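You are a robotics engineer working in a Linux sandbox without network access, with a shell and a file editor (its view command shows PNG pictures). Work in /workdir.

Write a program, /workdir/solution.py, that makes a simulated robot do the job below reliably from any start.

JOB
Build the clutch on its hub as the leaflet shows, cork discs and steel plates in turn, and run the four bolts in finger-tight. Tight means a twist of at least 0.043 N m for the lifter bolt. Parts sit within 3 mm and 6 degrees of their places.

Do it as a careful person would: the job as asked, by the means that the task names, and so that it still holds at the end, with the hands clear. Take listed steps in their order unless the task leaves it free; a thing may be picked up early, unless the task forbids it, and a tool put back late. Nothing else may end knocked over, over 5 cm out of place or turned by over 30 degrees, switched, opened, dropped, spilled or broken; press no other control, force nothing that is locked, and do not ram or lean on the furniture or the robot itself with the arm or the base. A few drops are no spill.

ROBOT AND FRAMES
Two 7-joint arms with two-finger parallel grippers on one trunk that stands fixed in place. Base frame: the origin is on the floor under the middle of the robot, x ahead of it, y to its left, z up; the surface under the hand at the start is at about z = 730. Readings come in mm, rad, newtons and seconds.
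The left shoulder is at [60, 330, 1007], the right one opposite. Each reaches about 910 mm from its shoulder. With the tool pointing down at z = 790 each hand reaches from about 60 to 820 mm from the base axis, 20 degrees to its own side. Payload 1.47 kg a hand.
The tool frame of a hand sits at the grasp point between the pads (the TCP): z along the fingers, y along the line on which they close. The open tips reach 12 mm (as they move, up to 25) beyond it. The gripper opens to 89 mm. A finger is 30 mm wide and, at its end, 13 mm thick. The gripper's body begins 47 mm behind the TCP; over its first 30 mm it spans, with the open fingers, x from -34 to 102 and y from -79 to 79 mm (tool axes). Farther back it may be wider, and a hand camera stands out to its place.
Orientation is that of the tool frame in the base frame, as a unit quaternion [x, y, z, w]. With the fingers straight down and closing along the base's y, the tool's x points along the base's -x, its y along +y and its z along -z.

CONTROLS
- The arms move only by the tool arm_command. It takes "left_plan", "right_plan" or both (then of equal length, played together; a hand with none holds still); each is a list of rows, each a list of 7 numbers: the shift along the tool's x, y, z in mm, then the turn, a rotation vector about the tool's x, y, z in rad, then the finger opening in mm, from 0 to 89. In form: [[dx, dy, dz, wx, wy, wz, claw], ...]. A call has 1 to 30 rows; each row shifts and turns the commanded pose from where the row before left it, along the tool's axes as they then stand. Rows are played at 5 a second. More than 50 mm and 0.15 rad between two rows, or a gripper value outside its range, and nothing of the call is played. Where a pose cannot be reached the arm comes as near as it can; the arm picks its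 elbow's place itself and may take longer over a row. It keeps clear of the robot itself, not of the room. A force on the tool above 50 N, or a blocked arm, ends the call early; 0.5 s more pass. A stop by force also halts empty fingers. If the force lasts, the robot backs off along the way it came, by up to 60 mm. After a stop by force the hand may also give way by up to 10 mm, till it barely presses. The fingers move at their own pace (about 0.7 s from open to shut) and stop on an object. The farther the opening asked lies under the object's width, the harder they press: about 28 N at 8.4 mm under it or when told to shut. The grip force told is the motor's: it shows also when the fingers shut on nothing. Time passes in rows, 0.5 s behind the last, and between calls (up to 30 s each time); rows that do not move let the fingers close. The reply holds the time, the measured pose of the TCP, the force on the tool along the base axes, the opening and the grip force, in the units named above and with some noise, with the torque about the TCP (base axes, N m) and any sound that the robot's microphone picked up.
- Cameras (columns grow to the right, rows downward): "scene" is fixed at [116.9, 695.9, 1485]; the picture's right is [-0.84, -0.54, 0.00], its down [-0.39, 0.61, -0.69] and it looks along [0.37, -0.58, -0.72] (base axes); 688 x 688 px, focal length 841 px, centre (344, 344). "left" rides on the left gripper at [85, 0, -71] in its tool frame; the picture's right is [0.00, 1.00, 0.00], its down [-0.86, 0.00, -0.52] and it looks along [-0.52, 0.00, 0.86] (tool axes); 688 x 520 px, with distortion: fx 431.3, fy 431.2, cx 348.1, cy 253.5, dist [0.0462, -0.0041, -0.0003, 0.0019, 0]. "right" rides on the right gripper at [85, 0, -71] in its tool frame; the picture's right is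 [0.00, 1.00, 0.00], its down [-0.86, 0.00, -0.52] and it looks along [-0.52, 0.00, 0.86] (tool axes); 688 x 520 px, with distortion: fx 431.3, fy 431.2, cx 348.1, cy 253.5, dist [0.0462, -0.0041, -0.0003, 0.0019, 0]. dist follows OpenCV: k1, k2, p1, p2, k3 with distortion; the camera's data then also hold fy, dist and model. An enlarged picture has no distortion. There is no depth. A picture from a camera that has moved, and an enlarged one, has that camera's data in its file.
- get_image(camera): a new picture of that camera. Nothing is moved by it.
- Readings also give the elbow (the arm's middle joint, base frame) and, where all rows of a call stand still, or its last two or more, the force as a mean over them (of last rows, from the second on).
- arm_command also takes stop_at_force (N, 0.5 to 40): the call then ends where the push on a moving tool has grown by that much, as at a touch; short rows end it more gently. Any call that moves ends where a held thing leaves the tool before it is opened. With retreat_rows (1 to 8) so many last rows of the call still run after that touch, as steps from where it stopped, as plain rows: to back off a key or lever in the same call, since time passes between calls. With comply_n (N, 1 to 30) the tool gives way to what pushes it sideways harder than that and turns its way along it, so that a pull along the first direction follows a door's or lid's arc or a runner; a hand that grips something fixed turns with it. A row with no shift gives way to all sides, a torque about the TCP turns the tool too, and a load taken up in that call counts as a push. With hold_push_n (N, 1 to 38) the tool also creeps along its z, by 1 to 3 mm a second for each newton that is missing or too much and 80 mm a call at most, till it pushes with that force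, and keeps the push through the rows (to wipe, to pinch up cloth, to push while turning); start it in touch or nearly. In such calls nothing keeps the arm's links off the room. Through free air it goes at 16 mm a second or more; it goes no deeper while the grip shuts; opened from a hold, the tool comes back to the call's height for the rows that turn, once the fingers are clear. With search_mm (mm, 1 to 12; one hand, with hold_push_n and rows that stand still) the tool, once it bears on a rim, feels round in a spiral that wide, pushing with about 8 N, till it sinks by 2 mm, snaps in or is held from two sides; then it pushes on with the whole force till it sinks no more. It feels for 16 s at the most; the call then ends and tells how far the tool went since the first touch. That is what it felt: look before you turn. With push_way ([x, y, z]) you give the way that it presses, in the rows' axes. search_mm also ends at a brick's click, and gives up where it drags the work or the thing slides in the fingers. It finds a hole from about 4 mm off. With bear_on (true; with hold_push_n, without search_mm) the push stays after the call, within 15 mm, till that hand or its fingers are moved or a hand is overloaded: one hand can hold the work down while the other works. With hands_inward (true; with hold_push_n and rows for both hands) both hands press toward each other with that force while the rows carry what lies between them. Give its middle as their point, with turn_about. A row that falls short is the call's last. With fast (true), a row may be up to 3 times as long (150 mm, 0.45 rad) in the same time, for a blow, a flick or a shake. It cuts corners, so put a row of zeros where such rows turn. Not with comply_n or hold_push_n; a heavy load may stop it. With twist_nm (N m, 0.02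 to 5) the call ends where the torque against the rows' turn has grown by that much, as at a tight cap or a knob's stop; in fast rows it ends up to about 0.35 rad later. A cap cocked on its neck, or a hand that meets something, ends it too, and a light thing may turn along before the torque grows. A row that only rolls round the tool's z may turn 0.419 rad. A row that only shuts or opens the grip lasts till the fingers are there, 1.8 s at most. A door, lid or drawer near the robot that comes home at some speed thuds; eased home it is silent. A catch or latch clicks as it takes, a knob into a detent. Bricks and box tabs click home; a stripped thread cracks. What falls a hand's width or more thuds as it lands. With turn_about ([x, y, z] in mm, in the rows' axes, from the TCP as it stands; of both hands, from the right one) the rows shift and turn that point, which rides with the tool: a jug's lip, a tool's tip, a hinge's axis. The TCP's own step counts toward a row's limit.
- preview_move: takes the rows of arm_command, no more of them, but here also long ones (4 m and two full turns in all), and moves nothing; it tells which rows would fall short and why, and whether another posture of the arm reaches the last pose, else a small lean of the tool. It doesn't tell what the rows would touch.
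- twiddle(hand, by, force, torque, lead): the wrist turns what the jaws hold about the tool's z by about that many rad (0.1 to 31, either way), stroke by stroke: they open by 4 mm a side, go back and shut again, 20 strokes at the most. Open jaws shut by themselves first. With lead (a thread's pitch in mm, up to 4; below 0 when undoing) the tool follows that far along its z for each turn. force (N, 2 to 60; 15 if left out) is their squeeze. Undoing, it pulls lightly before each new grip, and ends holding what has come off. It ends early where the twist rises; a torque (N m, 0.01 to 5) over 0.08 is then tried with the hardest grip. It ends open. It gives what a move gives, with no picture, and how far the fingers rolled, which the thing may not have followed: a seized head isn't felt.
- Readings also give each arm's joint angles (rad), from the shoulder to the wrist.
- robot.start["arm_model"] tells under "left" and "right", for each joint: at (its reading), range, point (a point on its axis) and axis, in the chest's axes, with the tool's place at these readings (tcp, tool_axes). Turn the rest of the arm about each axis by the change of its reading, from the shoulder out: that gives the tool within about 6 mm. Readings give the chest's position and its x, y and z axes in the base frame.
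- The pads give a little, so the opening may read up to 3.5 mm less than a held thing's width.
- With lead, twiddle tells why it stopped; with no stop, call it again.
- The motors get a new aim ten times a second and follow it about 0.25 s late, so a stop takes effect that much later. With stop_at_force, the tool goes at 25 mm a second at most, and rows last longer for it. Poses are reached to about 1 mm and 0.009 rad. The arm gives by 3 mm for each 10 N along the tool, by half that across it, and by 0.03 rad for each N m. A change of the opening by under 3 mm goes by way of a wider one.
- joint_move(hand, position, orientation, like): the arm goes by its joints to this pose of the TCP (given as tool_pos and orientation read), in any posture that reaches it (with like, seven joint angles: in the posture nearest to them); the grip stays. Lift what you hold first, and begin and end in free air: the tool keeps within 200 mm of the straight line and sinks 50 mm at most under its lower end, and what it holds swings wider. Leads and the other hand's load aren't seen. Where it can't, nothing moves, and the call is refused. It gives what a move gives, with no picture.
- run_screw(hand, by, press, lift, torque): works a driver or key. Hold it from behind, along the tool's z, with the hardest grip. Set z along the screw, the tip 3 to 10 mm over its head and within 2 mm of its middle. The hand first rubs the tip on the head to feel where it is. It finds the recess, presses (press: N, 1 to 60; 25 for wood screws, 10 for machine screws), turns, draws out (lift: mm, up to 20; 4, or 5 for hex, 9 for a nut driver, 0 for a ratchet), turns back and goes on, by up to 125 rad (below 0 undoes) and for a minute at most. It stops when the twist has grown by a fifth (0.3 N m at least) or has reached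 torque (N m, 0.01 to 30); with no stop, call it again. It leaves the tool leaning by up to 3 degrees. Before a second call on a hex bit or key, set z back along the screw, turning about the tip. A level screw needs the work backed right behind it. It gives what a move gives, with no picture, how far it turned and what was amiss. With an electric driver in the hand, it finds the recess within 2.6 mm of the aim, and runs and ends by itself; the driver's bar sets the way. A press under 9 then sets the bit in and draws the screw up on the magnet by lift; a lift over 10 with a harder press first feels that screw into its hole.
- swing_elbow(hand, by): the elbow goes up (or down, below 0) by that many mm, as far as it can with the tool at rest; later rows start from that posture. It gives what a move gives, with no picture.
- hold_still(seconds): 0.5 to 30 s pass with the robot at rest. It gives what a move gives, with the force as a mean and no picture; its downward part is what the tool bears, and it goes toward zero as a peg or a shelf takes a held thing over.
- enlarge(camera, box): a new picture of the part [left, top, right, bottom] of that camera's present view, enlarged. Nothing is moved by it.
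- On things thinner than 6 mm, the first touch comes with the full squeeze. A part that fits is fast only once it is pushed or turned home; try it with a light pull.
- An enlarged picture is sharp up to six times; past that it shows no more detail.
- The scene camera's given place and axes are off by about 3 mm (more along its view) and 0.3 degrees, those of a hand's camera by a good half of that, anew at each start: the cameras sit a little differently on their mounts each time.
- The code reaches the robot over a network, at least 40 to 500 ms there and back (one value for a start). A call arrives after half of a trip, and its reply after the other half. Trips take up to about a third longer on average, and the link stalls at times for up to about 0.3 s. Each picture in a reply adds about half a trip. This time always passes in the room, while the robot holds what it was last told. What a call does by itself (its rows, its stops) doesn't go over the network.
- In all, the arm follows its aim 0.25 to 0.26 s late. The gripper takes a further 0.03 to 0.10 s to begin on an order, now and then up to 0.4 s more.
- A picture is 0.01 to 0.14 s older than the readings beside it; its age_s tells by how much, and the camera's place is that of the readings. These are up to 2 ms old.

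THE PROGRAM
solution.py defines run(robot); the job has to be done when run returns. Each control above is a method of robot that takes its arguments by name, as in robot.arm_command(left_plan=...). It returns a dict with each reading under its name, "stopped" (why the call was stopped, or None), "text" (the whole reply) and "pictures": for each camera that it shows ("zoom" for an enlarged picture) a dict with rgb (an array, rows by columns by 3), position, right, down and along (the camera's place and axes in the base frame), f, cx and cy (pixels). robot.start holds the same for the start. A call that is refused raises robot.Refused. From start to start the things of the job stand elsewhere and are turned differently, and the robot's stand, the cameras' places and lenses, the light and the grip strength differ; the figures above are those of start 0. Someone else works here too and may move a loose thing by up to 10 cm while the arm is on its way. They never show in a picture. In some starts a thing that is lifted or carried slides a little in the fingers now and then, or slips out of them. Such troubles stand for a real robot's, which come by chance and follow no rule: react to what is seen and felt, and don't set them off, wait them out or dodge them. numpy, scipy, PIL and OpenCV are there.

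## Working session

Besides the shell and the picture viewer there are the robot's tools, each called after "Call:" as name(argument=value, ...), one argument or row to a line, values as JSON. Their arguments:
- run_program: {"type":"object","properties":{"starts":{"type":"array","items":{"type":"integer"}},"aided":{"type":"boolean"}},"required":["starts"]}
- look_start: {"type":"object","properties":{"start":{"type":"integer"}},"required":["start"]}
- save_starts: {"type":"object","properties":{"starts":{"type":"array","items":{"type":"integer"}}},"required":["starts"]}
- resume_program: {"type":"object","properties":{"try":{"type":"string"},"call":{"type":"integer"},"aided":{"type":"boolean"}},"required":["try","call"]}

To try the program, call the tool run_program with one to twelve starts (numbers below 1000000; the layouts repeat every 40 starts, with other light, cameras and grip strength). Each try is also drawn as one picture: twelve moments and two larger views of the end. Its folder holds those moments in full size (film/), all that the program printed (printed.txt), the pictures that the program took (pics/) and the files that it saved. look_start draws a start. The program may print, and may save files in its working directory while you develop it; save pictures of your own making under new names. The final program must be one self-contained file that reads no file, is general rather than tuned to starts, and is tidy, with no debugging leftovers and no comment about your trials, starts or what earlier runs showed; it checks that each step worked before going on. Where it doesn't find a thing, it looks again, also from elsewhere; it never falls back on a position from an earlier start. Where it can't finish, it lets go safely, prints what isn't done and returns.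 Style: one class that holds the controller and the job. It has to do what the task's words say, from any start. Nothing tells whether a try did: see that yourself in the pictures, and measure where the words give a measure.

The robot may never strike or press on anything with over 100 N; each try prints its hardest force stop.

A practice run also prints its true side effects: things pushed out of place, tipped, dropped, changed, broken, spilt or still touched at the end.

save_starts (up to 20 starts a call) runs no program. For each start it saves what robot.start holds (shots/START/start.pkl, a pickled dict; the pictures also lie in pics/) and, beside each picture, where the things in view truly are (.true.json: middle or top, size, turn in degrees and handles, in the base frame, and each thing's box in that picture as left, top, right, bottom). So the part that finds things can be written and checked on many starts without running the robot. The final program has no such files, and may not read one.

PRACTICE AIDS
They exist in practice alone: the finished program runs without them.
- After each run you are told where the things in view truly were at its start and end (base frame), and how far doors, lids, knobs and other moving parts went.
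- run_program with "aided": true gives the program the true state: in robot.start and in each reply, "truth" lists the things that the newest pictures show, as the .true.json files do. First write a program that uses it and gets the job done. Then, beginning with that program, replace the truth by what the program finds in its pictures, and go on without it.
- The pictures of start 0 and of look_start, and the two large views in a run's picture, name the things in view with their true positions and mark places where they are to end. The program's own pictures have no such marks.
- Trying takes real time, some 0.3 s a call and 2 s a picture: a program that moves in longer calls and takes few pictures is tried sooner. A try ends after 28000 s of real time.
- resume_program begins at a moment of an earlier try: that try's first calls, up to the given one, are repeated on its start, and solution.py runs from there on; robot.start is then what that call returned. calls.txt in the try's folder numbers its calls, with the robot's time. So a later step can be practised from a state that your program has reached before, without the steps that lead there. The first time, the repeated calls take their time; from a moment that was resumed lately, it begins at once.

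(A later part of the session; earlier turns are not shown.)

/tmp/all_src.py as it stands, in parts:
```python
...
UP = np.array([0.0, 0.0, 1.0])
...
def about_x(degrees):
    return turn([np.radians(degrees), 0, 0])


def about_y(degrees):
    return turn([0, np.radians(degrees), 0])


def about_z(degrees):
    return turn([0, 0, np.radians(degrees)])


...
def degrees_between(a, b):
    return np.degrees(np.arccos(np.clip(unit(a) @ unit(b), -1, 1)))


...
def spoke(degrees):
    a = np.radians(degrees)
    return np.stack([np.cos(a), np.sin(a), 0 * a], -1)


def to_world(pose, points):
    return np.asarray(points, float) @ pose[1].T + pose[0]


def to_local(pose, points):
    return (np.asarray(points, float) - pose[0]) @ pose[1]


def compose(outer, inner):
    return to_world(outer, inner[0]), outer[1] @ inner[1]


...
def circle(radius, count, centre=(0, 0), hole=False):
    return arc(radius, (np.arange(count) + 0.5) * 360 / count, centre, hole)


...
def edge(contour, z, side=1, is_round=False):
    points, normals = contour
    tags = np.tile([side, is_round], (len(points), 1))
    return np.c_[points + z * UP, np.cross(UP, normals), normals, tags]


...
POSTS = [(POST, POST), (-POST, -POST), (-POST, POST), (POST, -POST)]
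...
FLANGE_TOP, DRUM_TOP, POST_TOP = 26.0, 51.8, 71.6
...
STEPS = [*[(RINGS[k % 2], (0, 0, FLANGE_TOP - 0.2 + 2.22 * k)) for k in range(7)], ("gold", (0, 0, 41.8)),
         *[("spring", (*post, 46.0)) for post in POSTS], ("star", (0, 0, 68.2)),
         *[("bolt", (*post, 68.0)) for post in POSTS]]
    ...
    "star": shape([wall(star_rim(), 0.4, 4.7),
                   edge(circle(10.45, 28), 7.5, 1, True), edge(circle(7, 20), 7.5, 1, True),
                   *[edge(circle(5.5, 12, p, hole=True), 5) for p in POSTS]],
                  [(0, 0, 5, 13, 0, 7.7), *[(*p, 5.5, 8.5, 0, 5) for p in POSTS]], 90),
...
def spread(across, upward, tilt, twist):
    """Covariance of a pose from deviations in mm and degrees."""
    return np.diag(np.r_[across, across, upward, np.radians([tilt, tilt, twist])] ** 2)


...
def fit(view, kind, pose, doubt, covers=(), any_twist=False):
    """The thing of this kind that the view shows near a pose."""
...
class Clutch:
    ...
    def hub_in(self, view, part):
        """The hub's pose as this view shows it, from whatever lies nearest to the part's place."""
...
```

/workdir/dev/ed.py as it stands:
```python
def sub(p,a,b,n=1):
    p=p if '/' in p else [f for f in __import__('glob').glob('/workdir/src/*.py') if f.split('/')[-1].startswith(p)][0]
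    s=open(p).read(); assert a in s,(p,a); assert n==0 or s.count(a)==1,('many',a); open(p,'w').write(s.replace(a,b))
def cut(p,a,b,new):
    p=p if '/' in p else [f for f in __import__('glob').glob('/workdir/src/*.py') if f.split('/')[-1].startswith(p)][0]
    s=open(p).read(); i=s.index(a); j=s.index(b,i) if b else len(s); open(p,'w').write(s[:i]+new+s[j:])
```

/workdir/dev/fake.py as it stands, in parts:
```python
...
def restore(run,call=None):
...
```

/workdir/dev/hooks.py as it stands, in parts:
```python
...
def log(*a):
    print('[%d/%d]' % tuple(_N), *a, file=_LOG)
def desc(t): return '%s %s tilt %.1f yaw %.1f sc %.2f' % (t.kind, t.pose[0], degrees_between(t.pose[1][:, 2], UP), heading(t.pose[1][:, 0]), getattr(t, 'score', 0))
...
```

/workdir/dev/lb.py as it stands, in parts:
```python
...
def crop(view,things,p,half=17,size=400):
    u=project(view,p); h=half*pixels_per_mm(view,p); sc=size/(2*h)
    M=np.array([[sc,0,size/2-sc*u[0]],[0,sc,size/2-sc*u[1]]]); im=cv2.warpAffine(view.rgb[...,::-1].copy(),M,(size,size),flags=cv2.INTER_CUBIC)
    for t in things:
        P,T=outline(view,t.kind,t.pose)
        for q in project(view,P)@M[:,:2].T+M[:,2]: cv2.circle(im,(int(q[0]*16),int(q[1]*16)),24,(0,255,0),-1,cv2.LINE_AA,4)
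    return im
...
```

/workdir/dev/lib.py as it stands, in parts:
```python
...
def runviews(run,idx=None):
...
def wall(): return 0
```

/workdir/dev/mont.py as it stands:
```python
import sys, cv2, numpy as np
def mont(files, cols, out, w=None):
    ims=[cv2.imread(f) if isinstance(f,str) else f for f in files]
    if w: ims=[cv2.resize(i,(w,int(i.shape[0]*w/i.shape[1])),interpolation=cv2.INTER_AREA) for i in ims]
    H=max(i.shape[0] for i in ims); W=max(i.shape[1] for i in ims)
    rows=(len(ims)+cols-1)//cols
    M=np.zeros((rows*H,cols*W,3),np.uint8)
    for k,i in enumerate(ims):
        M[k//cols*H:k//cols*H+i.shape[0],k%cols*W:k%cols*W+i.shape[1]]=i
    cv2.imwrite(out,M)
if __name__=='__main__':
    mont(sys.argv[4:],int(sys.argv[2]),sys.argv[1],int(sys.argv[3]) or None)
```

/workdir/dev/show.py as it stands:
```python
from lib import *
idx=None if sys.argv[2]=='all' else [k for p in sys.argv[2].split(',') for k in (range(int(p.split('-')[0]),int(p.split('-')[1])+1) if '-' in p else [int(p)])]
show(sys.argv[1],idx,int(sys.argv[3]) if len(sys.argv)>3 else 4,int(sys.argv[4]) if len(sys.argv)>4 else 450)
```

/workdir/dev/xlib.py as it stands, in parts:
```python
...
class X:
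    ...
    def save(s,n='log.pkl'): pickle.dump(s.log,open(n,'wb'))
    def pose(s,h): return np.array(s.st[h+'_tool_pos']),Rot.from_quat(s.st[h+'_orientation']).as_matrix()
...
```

View /workdir/view/a.png

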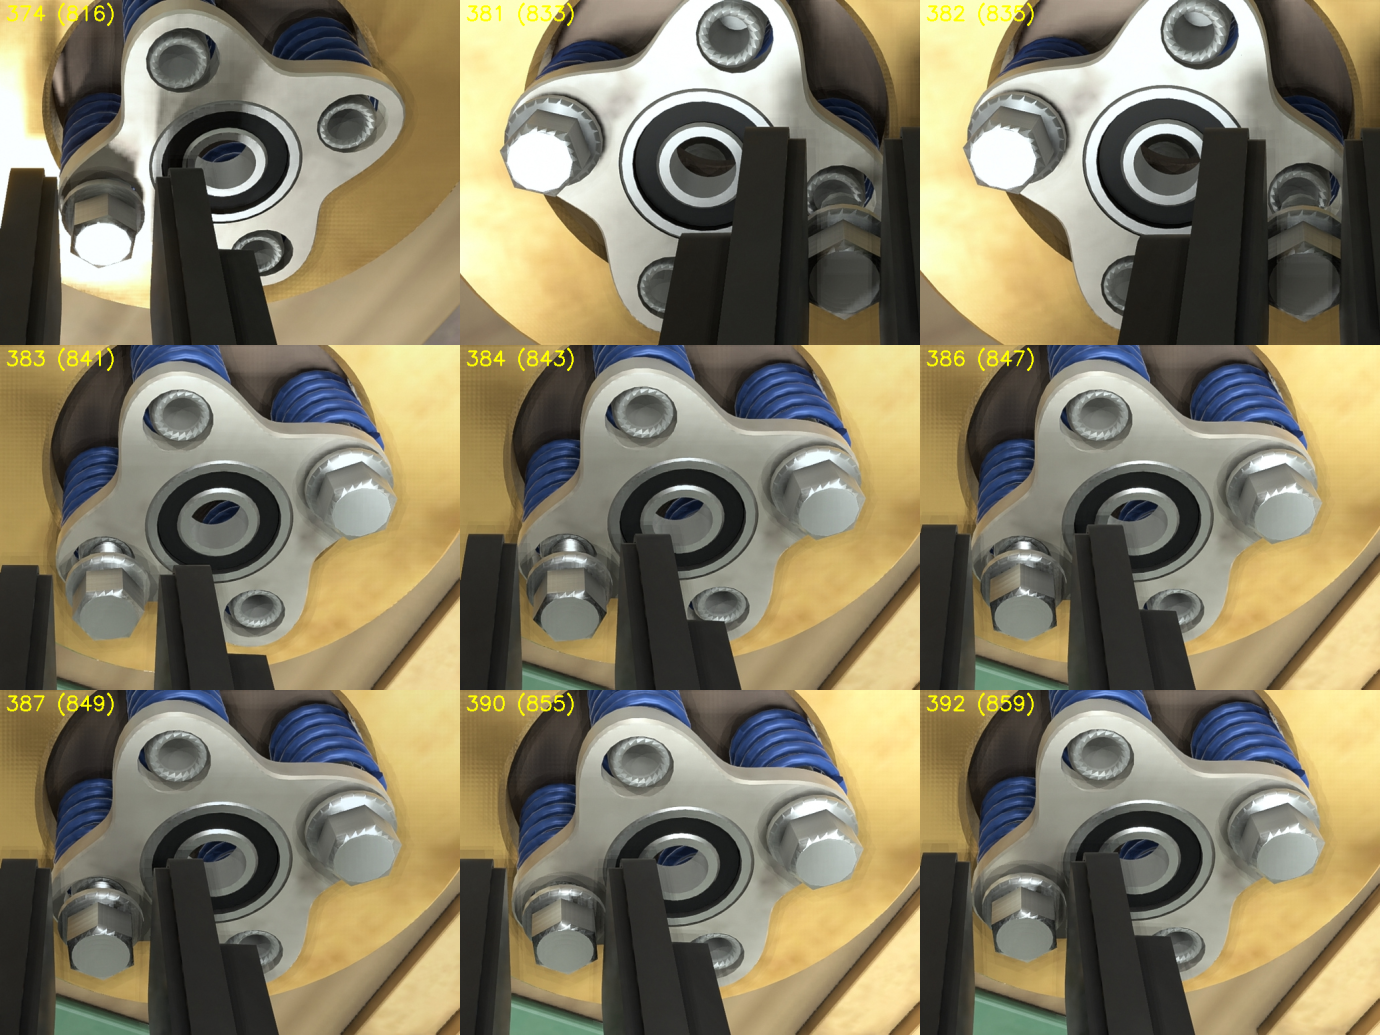

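```bash
cd /workdir/dev; timeout 100 python3 show.py 071_start174 427,436,438,442,444,445 3 460; awk -F'[][/]' '$2>=965' ../runs/071_start174/log.txt | grep -v -E "hint|peaks|again|  hub|travel|inspect" | cut -c1-150; python3 -c "
from PIL import Image
a=Image.open('/workdir/runs/071_start174/film.png');print(a.size); w,h=a.size; a.crop((0,h-w//2,w,h)).save('/workdir/view/b.png')"
```

```text
[965/434]   bolt bolt [ 444.21 -139.23  803.85] tilt 1.7 yaw -5.5 sc 0.58 [ 14.78 -14.94  65.84] hub sc 0.54
[965/434] HEIGHT 65.8 hex -5.5 [ 0.17 -0.25 -0.09] 1497.4
[967/435]   bolt bolt [ 444.31 -139.16  803.87] tilt 0.6 yaw -23.7 sc 0.61 [ 14.84 -15.01  66.03] hub sc 0.55
[967/435] HEIGHT 66.0 hex -23.7 [0.21 0.16 0.22] 1505.2
[969/436]   bolt bolt [ 443.8  -139.04  803.4 ] tilt 0.7 yaw -22.7 sc 0.59 [ 14.79 -14.96  65.61] hub sc 0.54
[969/436] HEIGHT 65.6 hex -22.7 [-0.53 -0.2  -0.24] 1512.8
[971/437]   bolt bolt [ 444.67 -139.16  802.93] tilt 0.1 yaw -21.6 sc 0.58 [ 14.89 -15.02  65.06] hub sc 0.53
[971/437] HEIGHT 65.1 hex -21.6 [ 0.54 -0.37 -1.16] 1520.5
[972/437] arm_command STOP stopped in row 4 (right hand): the held thing left the tool
[975/438]   bolt bolt [ 444.05 -138.7   803.05] tilt 0.5 yaw -41.4 sc 0.66 [ 14.96 -14.97  65.31] hub sc 0.56
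[975/438] HEIGHT 65.3 hex 18.6 [-0.96 -0.27  1.2 ] 1524.2
[977/439]   bolt bolt [ 444.   -138.69  802.61] tilt 0.5 yaw -22.5 sc 0.67 [ 14.94 -14.88  64.9 ] hub sc 0.56
[977/439] HEIGHT 64.9 hex -22.5 [-0.87 -0.38  0.54] 1531.7
[979/440]   bolt bolt [ 444.68 -139.67  802.45] tilt 0.6 yaw -21.8 sc 0.63 [ 14.97 -14.89  64.56] hub sc 0.60
[979/440] HEIGHT 64.6 hex -21.8 [-0.04  0.13  0.39] 1539.4
[981/441]   bolt bolt [ 444.35 -139.85  801.67] tilt 0.2 yaw -21.3 sc 0.65 [ 14.99 -14.89  63.86] hub sc 0.60
[981/441] HEIGHT 63.9 hex -21.3 [ 0.59 -0.05 -0.02] 1546.8
[983/442]   bolt bolt [ 444.34 -140.09  801.29] tilt 0.6 yaw -23.8 sc 0.68 [ 14.91 -14.98  63.47] hub sc 0.60
[983/442] HEIGHT 63.5 hex -23.8 [ 0.49 -0.35 -0.34] 1554.6
[984/442] arm_command STOP stopped in row 21 (right hand): the torque grew by the amount asked
[987/443]   bolt bolt [ 444.98 -139.36  800.81] tilt 0.5 yaw -0.7 sc 0.58 [ 14.95 -14.99  62.91] hub sc 0.56
[987/443] HEIGHT 62.9 hex -0.7 [ 0.89 -0.12 -1.86] 1564.2
[988/443] arm_command STOP stopped in row 5 (right hand): the held thing left the tool
[991/444]   bolt bolt [ 442.53 -139.37  800.76] tilt 0.7 yaw -0.8 sc 0.60 [ 14.74 -14.95  62.87] hub sc 0.55
[991/444] HEIGHT 62.9 hex -0.8 [-1.93  0.15 -1.25] 1569.0
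[992/444] arm_command STOP stopped in row 5 (right hand): the torque grew by the amount asked
[995/445]   bolt bolt [ 444.27 -139.54  800.39] tilt 1.2 yaw -0.3 sc 0.55 [ 14.86 -14.93  62.5 ] hub sc 0.55
[995/445] HEIGHT 62.5 hex -0.3 [1.08 1.14 0.31] 1574.2
(1280, 1000)
```

View /workdir/view/a.png

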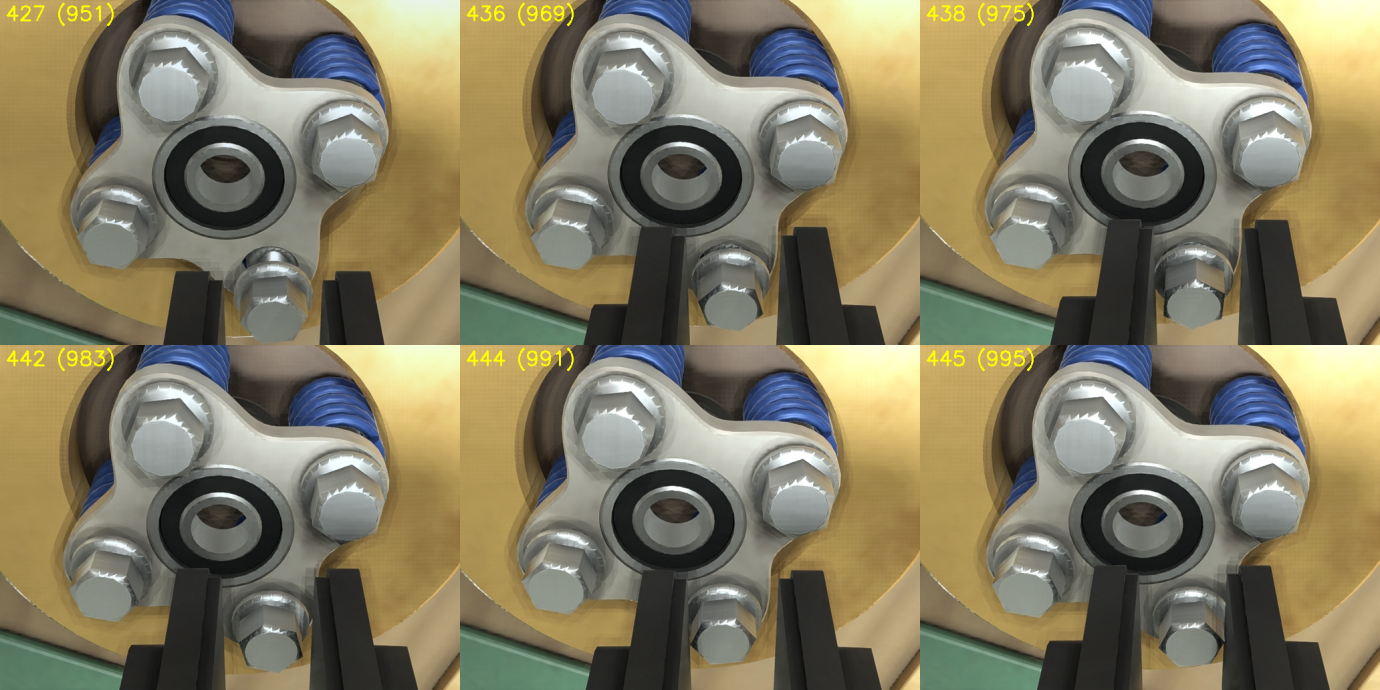

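View /workdir/view/b.png

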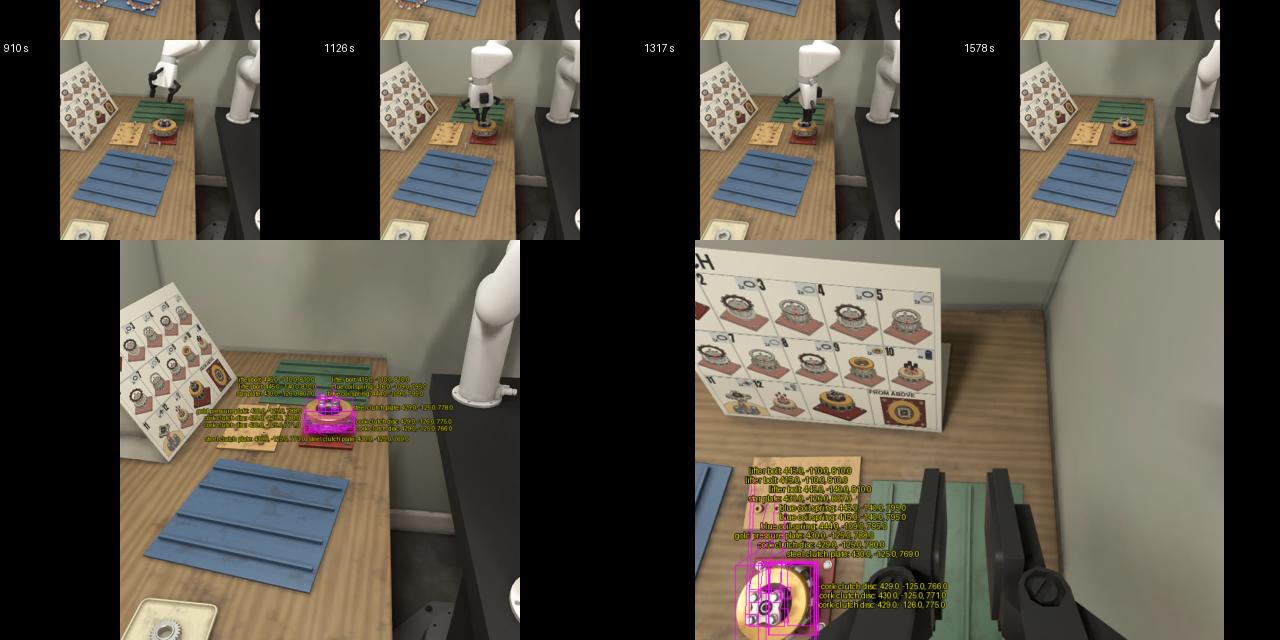

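```bash
cd /workdir/dev; cat fake.py | head -60; timeout 300 python3 -u - <<'EOF'
from fake import *
import re
for run in ('071_start174','071_start163','071_start188'):
    c=restore(run)
    L=open(f'../runs/{run}/log.txt').read().splitlines()
    pics=[int(re.match(r'\[\d+/(\d+)\]',l).group(1)) for l in L if 'HEIGHT' in l]
    star=[t for t in c.built if t.kind=='star'][0]
    out=[]
    sel=pics[::5]+pics[-2:]
    for p,v in zip(sel,runviews(run,sel)):
        f=fit(v,'star',star.pose,spread(1.5,2.5,1,1),[b for b in c.built if b.kind=='bolt'])
        out.append('%d:%.1f/%.1f(%.2f)'%(p,f.pose[0][2]-738,degrees_between(f.pose[1][:,2],UP),f.score))
    print(run,' '.join(out))
EOF
```

```text
from lib import *
def fake(start=0):
    S=pickle.load(open(f'/workdir/shots/{start}/start.pkl','rb')); S['arm_model']=pickle.load(open('/workdir/runs/007_start0/arm.pkl','rb')); c=Clutch(Record(start=S,Refused=ValueError))
    def swing_to(hand,pose,angles):
        c.aim[hand]=pose; c.state[hand+'_joint angles']=angles; c.state[hand+'_tool_pos']=pose[0]; c.state[hand+'_orientation']=Rotation.from_matrix(pose[1]).as_quat(); return True
    def set_claw(hand,o,rows=1): c.state[hand+'_opening']=o; c.claw[hand]=o
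    c.swing_to=swing_to; c.set_claw=set_claw; c.calibrate=lambda h:0
    return c
def restore(run,call=None):
    c=fake(); d0=None
    with open(glob.glob(f'/workdir/runs/{run}*/states.pk')[0] if not os.path.exists(f'/workdir/runs/{run}') else f'/workdir/runs/{run}/states.pk','rb') as f:
        while 1:
            try: n,d=pickle.load(f)
            except EOFError: break
            if call is None or n<=call: d0=d
    c.__dict__.update(pickle.loads(__import__('zlib').decompress(d0) if d0[0]==0x78 else d0))
    for h in HANDS:
        q=c.__dict__.get('_q',{}).get(h); q=c.posture(h,c.aim[h]) if q is None else q
        c.swing_to(h,c.aim[h],q); c.state[h+'_opening']=c.load[h].width if c.load[h] else c.claw[h]
    return cTraceback (most recent call last):
  File "<stdin>", line 11, in <module>
  File "/tmp/all_src.py", line 528, in fit
    found = search_pose(view, kind, pose, doubt, covers, any_twist)
  File "/tmp/all_src.py", line 428, in search_pose
    points, tangents = outline(view, kind, pose, covers, round_only)
                       ~~~~~~~^^^^^^^^^^^^^^^^^^^^^^^^^^^^^^^^^^^^^^
  File "/tmp/all_src.py", line 346, in outline
    eye = to_local(pose, view.pose[0])
                         ^^^^^^^^^
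AttributeError: 'int' object has no attribute 'pose'
```

```bash
cd /workdir/dev; timeout 300 python3 -u - <<'EOF'
from fake import *
import re
for run in ('071_start174','071_start163','071_start188'):
    c=restore(run)
    L=open(f'../runs/{run}/log.txt').read().splitlines()
    pics=[int(re.match(r'\[\d+/(\d+)\]',l).group(1)) for l in L if 'HEIGHT' in l]
    star=[t for t in c.built if t.kind=='star'][0]
    out=[]
    sel=pics[::5]+pics[-2:]
    V=runviews(run,sel)
    for p in sorted(V):
        v=V[p]
        f=fit(v,'star',star.pose,spread(1.5,2.5,1,1),[b for b in c.built if b.kind=='bolt'])
        out.append('%d:%.1f/%.1f(%.2f)'%(p,f.pose[0][2]-738,degrees_between(f.pose[1][:,2],UP),f.score))
    print(run,' '.join(out))
EOF
```

```text
071_start174 359:66.5/0.3(0.53) 364:68.1/0.3(0.50) 369:65.1/0.6(0.43) 374:65.4/0.5(0.38) 387:66.5/0.3(0.51) 392:66.3/0.4(0.56) 405:66.7/0.1(0.52) 410:65.8/0.2(0.48) 415:65.7/0.3(0.46) 427:66.3/0.5(0.59) 432:65.6/0.6(0.60) 437:65.2/0.4(0.63) 442:66.5/0.1(0.61) 444:65.6/0.1(0.60) 445:65.7/0.2(0.58)
071_start163 267:67.6/0.0(0.78) 272:68.0/0.4(0.76) 277:69.4/0.3(0.78) 298:68.3/0.4(0.84) 303:67.6/0.6(0.84) 308:68.9/0.5(0.82) 330:68.4/0.4(0.77) 335:68.0/0.4(0.78) 340:67.7/0.3(0.77) 345:67.8/0.3(0.76) 350:67.7/0.2(0.73) 361:68.1/0.2(0.85) 366:68.8/0.1(0.84) 371:68.1/0.1(0.84) 376:68.4/0.2(0.85) 380:68.3/0.1(0.84) 381:68.0/0.1(0.85)
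071_start188 279:68.3/0.2(0.81) 284:68.1/0.3(0.80) 289:68.4/0.3(0.79) 294:67.7/0.3(0.77) 299:68.0/0.4(0.71) 312:68.0/0.7(0.68) 317:68.4/0.8(0.69) 322:68.1/0.7(0.67) 335:67.4/0.3(0.76) 340:67.8/0.3(0.76) 345:68.1/0.2(0.73) 350:67.3/0.2(0.74) 402:68.2/0.4(0.81) 407:67.9/0.4(0.76) 412:67.5/0.4(0.78) 414:68.4/0.3(0.79) 415:68.9/0.4(0.79)
```

```bash
cd /workdir/dev; awk -F'[][/]' '$2>=653 && $2<=760' ../runs/071_start174/log.txt | grep -v -E "peaks|  hub|travel|hint (cork|spring|bolt)" | grep -E "star|load|close|shut|STOP|carry|turns" | cut -c1-170
```

```text
[653/298] STEP 12 star 897.3 cpu 188 wall 1244 {'joint_move': 144.2, 'arm_command': 256.8, 'enlarge': 378.8, 'hold_still': 31.8}
[659/302] SHOVE right star [ 480.44 -146.6   737.7 ] tilt 0.2 yaw 5.9 sc 0.82 rel [ 50.84 -21.82   3.55] way [0.87 0.5  0.  ] 50.0 slope 38 bite 8 cost 4.3 blockers []
[675/307]   again star [ 515.66 -117.82  737.63] tilt 0.3 yaw 4.7 sc 0.16 moved [-3.75  6.27 -0.07]
[675/307] GONE star [ 519.41 -124.1   737.7 ] tilt 0.2 yaw 5.9 sc 0.82
[678/310]   hint star [ 512. -134.] proof 0.77 star [ 509.89 -134.13  733.69] tilt 8.5 yaw 40.7 sc 0.78
[678/310] NEW star [ 509.89 -134.13  733.69] tilt 8.5 yaw 40.7 sc 0.78
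[685/316]   again star [ 509.81 -134.34  734.05] tilt 8.7 yaw 40.7 sc 0.85 moved [-0.07 -0.21  0.36]
[685/316] grip right star cost 6.5 room 2.8 final at [ 510.19 -134.33  736.52] tilt 9 below 4.2 width 59.6 clash -2.7 z [-0.4   0.02 -0.92]
[689/317]   again star [ 509.47 -134.17  734.98] tilt 9.2 yaw 40.7 sc 0.77 moved [-0.34  0.17  0.93]
[691/318]   again star [ 509.8  -134.45  734.08] tilt 9.3 yaw 40.8 sc 0.75 moved [ 0.33 -0.29 -0.89]
[691/318]   close in [-0.12  0.97  0.26] depth 4.0 of 4.2 aside 0.9 push 0.8
[692/318]   shut 58.9 27.3 [0.3, 0.9, 0.2]
[696/319]   load sc 0.78 slid [-0.08 -1.    0.25  0.25 -0.04 -0.13] opening 58.9 27.3
[696/319] turns [(20.4, 68.6), (20.9, 68.6), (22.2, 70.1)]
[696/319] carry right [ 427.71 -122.7   849.1 ]
[697/319] arm_command STOP stopped in row 8 (right hand): the held thing left the tool
[697/319] LOST star [ 486.14 -131.11  849.24] rel [ 56.54  -6.33 111.24]
[707/325]   hint star [ 508. -134.] proof 0.73 star [ 506.41 -134.55  733.45] tilt 10.7 yaw -2.1 sc 0.78
[707/325] NEW star [ 506.41 -134.55  733.45] tilt 10.7 yaw -2.1 sc 0.78
[714/331]   again star [ 506.48 -134.96  734.29] tilt 10.9 yaw -2.0 sc 0.85 moved [ 0.07 -0.41  0.84]
[714/331] grip right star cost 7.3 room 1.2 final at [ 506.95 -134.95  736.75] tilt 11 below 4.2 width 46.4 clash -0.7 z [-0.19 -0.   -0.98]
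[718/332]   again star [ 505.99 -134.65  734.73] tilt 11.3 yaw -2.0 sc 0.81 moved [-0.48  0.31  0.44]
[720/333]   again star [ 506.65 -135.26  733.89] tilt 11.3 yaw -2.0 sc 0.78 moved [ 0.66 -0.61 -0.83]
[720/333]   close in [-0.68 -0.01  0.96] depth 3.4 of 4.2 aside 0.0 push 0.3
[721/333]   shut 46.9 25.0 [0.3, -0.4, 2.2]
[725/334]   load sc 0.79 slid [ 0.31 -0.    1.8  -0.13 -3.73 -0.21] opening 46.9 24.7
[725/334] turns [(20.8, 68.6), (21.6, 69.6), (22.7, 69.6)]
[725/334] carry right [ 429.74 -127.5   849.96]
[726/334] arm_command STOP stopped in row 8 (right hand): the held thing left the tool
[726/334] LOST star [ 500.64 -134.53  851.98] rel [ 71.03  -9.75 113.98]
[736/340]   hint star [ 526. -180.] proof 0.64 star [ 526.69 -181.65  733.25] tilt 4.8 yaw 9.9 sc 0.65
[736/340] NEW star [ 526.69 -181.65  733.25] tilt 4.8 yaw 9.9 sc 0.65
[741/344]   again star [ 526.59 -181.8   732.51] tilt 4.7 yaw 10.2 sc 0.70 moved [-0.1  -0.14 -0.74]
[741/344] grip right star cost 1.0 room 9.7 final at [ 526.39 -181.75  735.  ] tilt 5 below 4.2 width 59.6 clash -0.3 z [ 0.08 -0.02 -1.  ]
[744/345]   again star [ 526.73 -180.72  734.27] tilt 6.9 yaw 10.3 sc 0.65 moved [0.14 1.08 1.76]
[746/346]   again star [ 527.41 -181.26  734.12] tilt 6.9 yaw 10.5 sc 0.63 moved [ 0.68 -0.54 -0.16]
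[746/346]   close in [-0.01  0.07  0.62] depth 3.6 of 4.2 aside 0.1 push -1.1
[747/346]   shut 58.9 27.3 [0.6, 1.4, 4.2]
[749/347]   load sc 0.62 slid [-1.77 -0.13  1.1  -0.2  -0.09 -3.14] opening 58.9 27.4
[749/347] turns [(20.3, 68.6), (21.5, 68.6), (22.5, 70.1)]
[749/347] carry right [ 430.69 -126.13  846.95]
[752/348]   load sc 0.63 slid [-0.14  0.02  0.15 -0.06 -0.07 -0.03] opening 58.9 27.9
[753/348] arm_command STOP stopped in row 5 (right hand): touch
[754/348] arm_command STOP stopped in row 2 (right hand): it sank and bears again, or is held from two sides
[759/349] RESULT star [ 429.78 -126.11  806.14] tilt 0.5 yaw -0.2 sc 0.55 [-0.05 -0.81 67.24] for [ 0.   0.  68.2] hub 0.55
```

```bash
cd /workdir/dev; timeout 100 python3 show.py 071_start174 331,333,334,344,346,347 3 460
```

```text
(no output)
```

View /workdir/view/a.png

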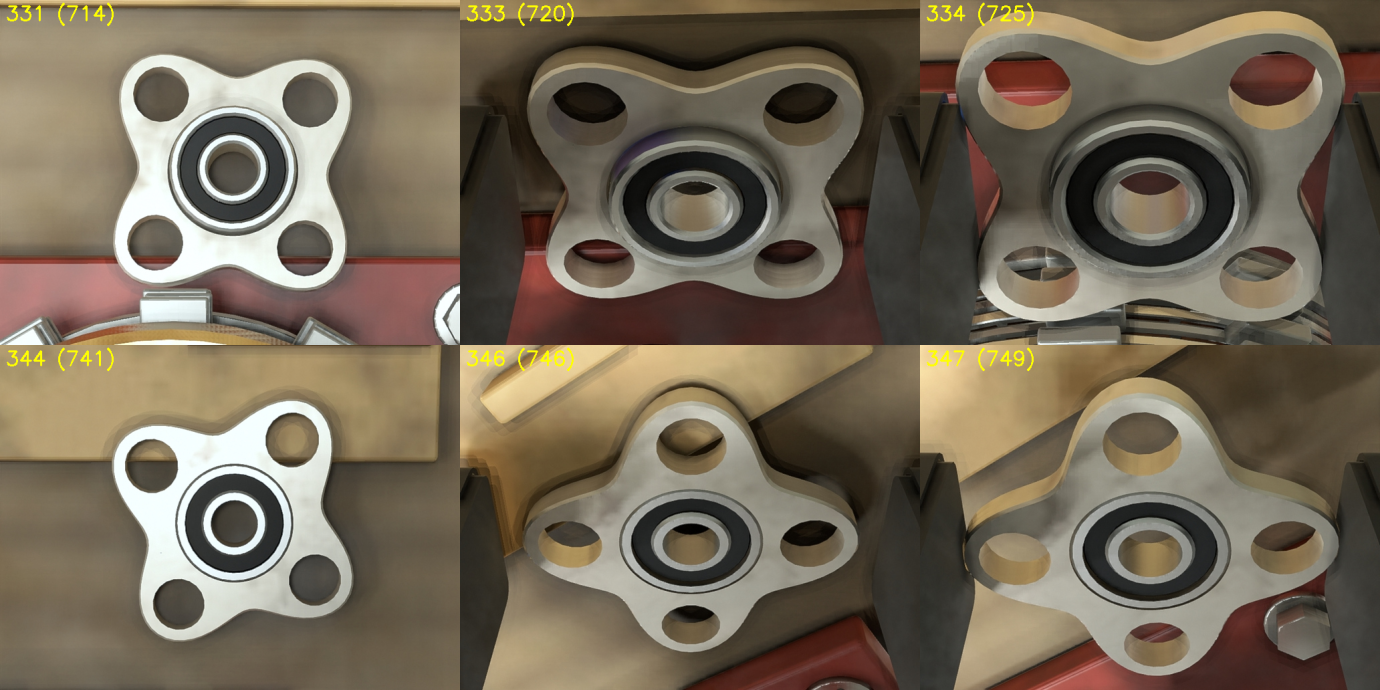

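```bash
cd /workdir/dev; timeout 100 python3 -u - <<'EOF'
from ed import *
sub('b_shapes','''                   edge(circle(10.45, 28), 7.5, 1, True), edge(circle(7, 20), 7.5, 1, True),
                   *[edge(circle(5.5, 12, p, hole=True), 5) for p in POSTS]],''','''                   wall(circle(10.45, 28), 0.3, 7.5, True), wall(circle(7, 20), 0.3, 7.5, True),
                   *[wall(circle(5.5, 12, p, hole=True), 0, 5) for p in POSTS]],''')
EOF
cat lib.py | head -40; timeout 500 python3 -u - <<'EOF'
from fake import *
import re
def over(p): return compose(p,(5*UP,about_x(180)))
for run in sorted(glob.glob('../runs/07[01]_start*')):
    run=os.path.basename(run)
    L=[l for l in open(f'../runs/{run}/log.txt') if 'RESULT star' in l]
    if not L: continue
    m=re.match(r'\[(\d+)/(\d+)\].*sc ([0-9.]+)',L[-1]); c=restore(run); p=int(m.group(2)); v=runviews(run,[p])[p]
    star=[t for t in c.built if t.kind=='star']
    if not star: continue
    f=[fit(v,'star',q,spread(1.5,2.5,3,2)) for q in (star[0].pose,over(star[0].pose))]
    print(run,'old',m.group(3),' '.join('%.2f/%.2f z%.1f'%(g.score,g.proof,g.pose[0][2]-738) for g in f))
EOF
```

```text
import glob,pickle,sys,os,time,json
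sys.path.insert(0,'/workdir/dev')
from mont import mont
_src=''.join(open(_f).read() for _f in sorted(glob.glob('/workdir/src/*.py'))); open('/tmp/all_src.py','w').write(_src); exec(compile(_src,'/tmp/all_src.py','exec'),globals())
np.set_printoptions(precision=2,suppress=True,linewidth=200)
def oldviews(run,tag):
    L=pickle.load(open(f'/workdir/runs/{run}/log.pkl','rb'))
    return [make_view(l['pics']['zoom']) for l in L if l['name']=='enlarge' and l['tag']==tag]
def draw(view,things,im=None,sc=1,col=(0,255,0),covers=()):
    im=cv2.resize(view.rgb[...,::-1].copy(),None,fx=sc,fy=sc,interpolation=cv2.INTER_CUBIC) if im is None else im
    for t in things:
        P,T=outline(view,t.kind,t.pose,covers)
        for u in (project(view,P)+.5)*sc-.5: cv2.circle(im,(int(u[0]*16),int(u[1]*16)),14,col,-1,cv2.LINE_AA,4)
    return im
def desc(t): return '%s %s tilt %.1f yaw %.1f sc %.2f'%(t.kind,t.pose[0],degrees_between(t.pose[1][:,2],UP),heading(t.pose[1][:,0]),getattr(t,'score',0))
def pklviews(run,tag=None):
    out=[]
    for c in pickle.load(open(f'/workdir/runs/{run}/views.pkl','rb')):
        if tag is None or c['tag']==tag:
            c['rgb']=cv2.imdecode(c['png'],1)[...,::-1]; v=make_view(c); v.raw=c; out.append(v)
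    return out
def runviews(run,idx=None):
    out={}; f=open(glob.glob(f'/workdir/runs/{run}*/views.pk')[0] if not os.path.exists(f'/workdir/runs/{run}') else f'/workdir/runs/{run}/views.pk','rb')
    while 1:
        try: d=pickle.load(f)
        except EOFError: break
        if idx is not None and d['n'][1] not in idx: continue
        rgb=np.ascontiguousarray(cv2.imdecode(d.pop('png'),1)[...,::-1]); v=Record(rgb=rgb,blurred={},free=np.ones(rgb.shape[:2],np.uint8),**d)
        for block in hand_boxes(min(v.opening,89))[:6]:
            c=project(v,to_world(v.tool,box_corners(block+[[-.5],[.5]]))); cv2.fillConvexPoly(v.free,cv2.convexHull(np.rint(c).astype(np.int32)),0)
        out[d['n'][1]]=v
    return out
def show(run,idx,cols=4,w=480,out='/workdir/view/a.png'):
    V=runviews(run,idx); ims=[]
    for i,v in V.items():
        im=v.rgb[...,::-1].copy(); cv2.putText(im,'%d (%d)'%(i,v.n[0]),(8,30),0,1,(0,255,255),2); ims.append(im)
    mont(ims,cols,out,w)
def log(*a): print(*a)
def wall(): return 0
070_start145 old 0.82 0.81/0.77 z68.0 0.66/0.61 z73.4
070_start154 old 0.79 0.75/0.70 z68.6 0.57/0.54 z73.7
070_start159 old 0.86 0.84/0.80 z68.3 0.69/0.65 z73.5
070_start168 old 0.75 0.76/0.70 z68.2 0.65/0.59 z73.1
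070_start169 old 0.82 0.79/0.76 z68.1 0.61/0.59 z73.3
070_start176 old 0.80 0.79/0.76 z68.0 0.63/0.60 z73.2
070_start178 old 0.84 0.80/0.78 z68.4 0.63/0.60 z73.7
070_start183 old 0.85 0.83/0.79 z68.7 0.63/0.58 z73.8
070_start186 old 0.87 0.83/0.78 z68.5 0.65/0.58 z73.6
070_start198 old 0.74 0.75/0.70 z67.9 0.63/0.57 z72.8
070_start267 old 0.82 0.78/0.75 z67.8 0.61/0.56 z72.9
071_start162 old 0.83 0.82/0.77 z68.3 0.66/0.62 z73.3
071_start163 old 0.82 0.77/0.74 z68.7 0.58/0.55 z73.9
071_start166 old 0.83 0.80/0.76 z68.4 0.64/0.59 z73.4
071_start167 old 0.77 0.73/0.68 z67.3 0.58/0.56 z72.1
071_start174 old 0.55 0.57/0.55 z67.7 0.72/0.68 z72.5
071_start179 old 0.86 0.83/0.81 z68.3 0.65/0.62 z73.5
071_start180 old 0.80 0.76/0.72 z68.0 0.59/0.57 z73.2
071_start188 old 0.84 0.84/0.81 z68.4 0.66/0.63 z73.5
071_start190 old 0.79 0.79/0.74 z68.0 0.66/0.61 z73.0
071_start191 old 0.80 0.78/0.74 z68.3 0.59/0.55 z73.2
071_start210 old 0.82 0.79/0.76 z67.6 0.65/0.61 z72.8
```

```bash
cd /workdir/dev; timeout 100 python3 -u - <<'EOF'
from ed import *
sub('b_shapes','''                   *[wall(circle(5.5, 12, p, hole=True), 0, 5) for p in POSTS]],''','''                   *[edge(circle(5.5, 12, p, hole=True), 5) for p in POSTS],
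                   *[edge(circle(5.5, 12, p), 0, -1) for p in POSTS]],''')
EOF
timeout 500 python3 -u - <<'EOF'
from fake import *
import re
def over(p): return compose(p,(5*UP,about_x(180)))
for run in ('070_start168','071_start174','071_start190','071_start167'):
    L=[l for l in open(f'../runs/{run}/log.txt') if 'RESULT star' in l]
    m=re.match(r'\[(\d+)/(\d+)\].*sc ([0-9.]+)',L[-1]); c=restore(run); p=int(m.group(2)); v=runviews(run,[p])[p]
    star=[t for t in c.built if t.kind=='star']
    f=[fit(v,'star',q,spread(1.5,2.5,3,2)) for q in (star[0].pose,over(star[0].pose))]
    print(run,'old',m.group(3),' '.join('%.2f/%.2f z%.1f'%(g.score,g.proof,g.pose[0][2]-738) for g in f))
# bolts
for run,call,p,z in (('070_start169',907,389,68),('071_start191',820,369,65.7),('068_start106',674,290,64.1),('068_start106',676,291,64)):
    c=restore(run,call); v=runviews(run,[p])[p]
    n=len(c.built); pos=np.array([*STEPS[n if c.built[-1].kind!='bolt' or getattr(c.built[-1],'tight',0) else n-1][1][:2],z])
    b=Record(kind='bolt',pose=(to_world(c.hub.pose,pos),np.eye(3))); hub=c.hub_in(v,b)
    up=fit(v,'bolt',(to_world(hub.pose,pos),np.eye(3)),spread(.5,2,3,3),any_twist=True)
    le=max((fit(v,'bolt',(to_world(hub.pose,pos),about_z(w)@about_y(15)),spread(.5,2,5,3),any_twist=True) for w in range(0,360,60)),key=attrgetter('score'))
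    print(run,pos,desc(up),'%.2f'%up.proof,'|',desc(le),'%.2f'%le.proof)
# hung cork
run='071_start161'; c=restore(run,201)
for p,v in runviews(run,[126,127]).items():
    place=(np.array(STEPS[2][1]),np.eye(3)); seat=Record(kind='cork',pose=compose(c.hub.pose,place))
    hub=fit(v,'hub',c.hub.pose,spread(1.5,1.5,.3,.3),[seat,*c.built]); t=time.time()
    for w in range(0,360,45):
        g=(9*spoke(float(w))+(DRUM_TOP-6)*UP,about_z(w)@about_y(14)@about_z(-w))
        f=fit(v,'cork',compose(hub.pose,g),spread(2.5,2.5,5,3),[hub],True)
        print(p,w,desc(f),to_local(hub.pose,f.pose[0]))
    print(time.time()-t)
EOF
```

```text
070_start168 old 0.75 0.78/0.73 z68.2 0.65/0.59 z73.1
071_start174 old 0.55 0.59/0.59 z67.6 0.72/0.68 z72.5
071_start190 old 0.79 0.81/0.78 z68.1 0.66/0.61 z73.0
071_start167 old 0.77 0.77/0.73 z67.3 0.58/0.56 z72.1
070_start169 [-14.85  14.85  68.  ] bolt [414.31 -10.22 804.81] tilt 2.4 yaw 27.7 sc 0.29 0.13 | bolt [414.32 -10.81 807.31] tilt 29.1 yaw -49.7 sc 0.51 0.35
071_start191 [-14.85  14.85  65.7 ] bolt [ 415.56 -109.46  803.43] tilt 0.8 yaw 20.2 sc 0.62 0.51 | bolt [ 415.17 -109.13  806.75] tilt 10.7 yaw 17.8 sc 0.57 0.40
068_start106 [-14.85  14.85  64.1 ] bolt [314.04 -10.89 801.23] tilt 7.3 yaw 20.2 sc 0.40 0.15 | bolt [313.39 -10.33 805.98] tilt 21.6 yaw -69.0 sc 0.62 0.49
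068_start106 [-14.85  14.85  64.  ] bolt [314.44 -11.85 800.87] tilt 5.3 yaw -19.4 sc 0.34 0.16 | bolt [313.81 -11.33 806.47] tilt 22.9 yaw -71.4 sc 0.72 0.62
126 0 cork [537.17 -22.14 783.32] tilt 17.3 yaw -0.6 sc 0.85 [ 7.16  2.01 44.61]
126 45 cork [537.15 -22.14 783.29] tilt 17.2 yaw -0.6 sc 0.84 [ 7.14  2.01 44.58]
126 90 cork [535.57 -20.6  782.48] tilt 18.0 yaw 4.4 sc 0.35 [ 5.57  3.55 43.77]
126 135 cork [530.14 -23.52 780.47] tilt 14.1 yaw -14.2 sc 0.29 [ 0.13  0.63 41.77]
126 180 cork [527.52 -26.23 781.37] tilt 12.5 yaw -17.1 sc 0.28 [-2.49 -2.08 42.69]
126 225 cork [527.8  -28.43 780.4 ] tilt 13.6 yaw -0.8 sc 0.00 [-2.21 -4.28 41.71]
126 270 cork [533.13 -28.9  780.97] tilt 13.6 yaw -10.6 sc 0.35 [ 3.12 -4.75 42.27]
126 315 cork [537.17 -22.14 783.35] tilt 17.2 yaw -0.6 sc 0.84 [ 7.17  2.01 44.64]
1.8464076519012451
127 0 cork [537.18 -22.14 783.36] tilt 17.2 yaw -0.6 sc 0.85 [ 7.16  1.98 44.55]
127 45 cork [537.14 -22.15 783.28] tilt 17.2 yaw -0.6 sc 0.84 [ 7.12  1.98 44.47]
127 90 cork [535.58 -21.83 781.56] tilt 15.2 yaw 2.0 sc 0.45 [ 5.56  2.3  42.75]
127 135 cork [528.63 -23.15 780.57] tilt 17.8 yaw -13.6 sc 0.28 [-1.39  0.98 41.77]
127 180 cork [527.96 -25.4  781.88] tilt 13.7 yaw -16.6 sc 0.27 [-2.06 -1.27 43.09]
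127 225 cork [526.77 -27.93 780.75] tilt 10.7 yaw -2.9 sc 0.29 [-3.26 -3.79 41.96]
127 270 cork [532.9  -29.18 780.92] tilt 13.7 yaw -11.1 sc 0.33 [ 2.88 -5.05 42.12]
127 315 cork [537.17 -22.14 783.38] tilt 17.2 yaw -0.6 sc 0.84 [ 7.16  1.98 44.57]
1.7199923992156982
```

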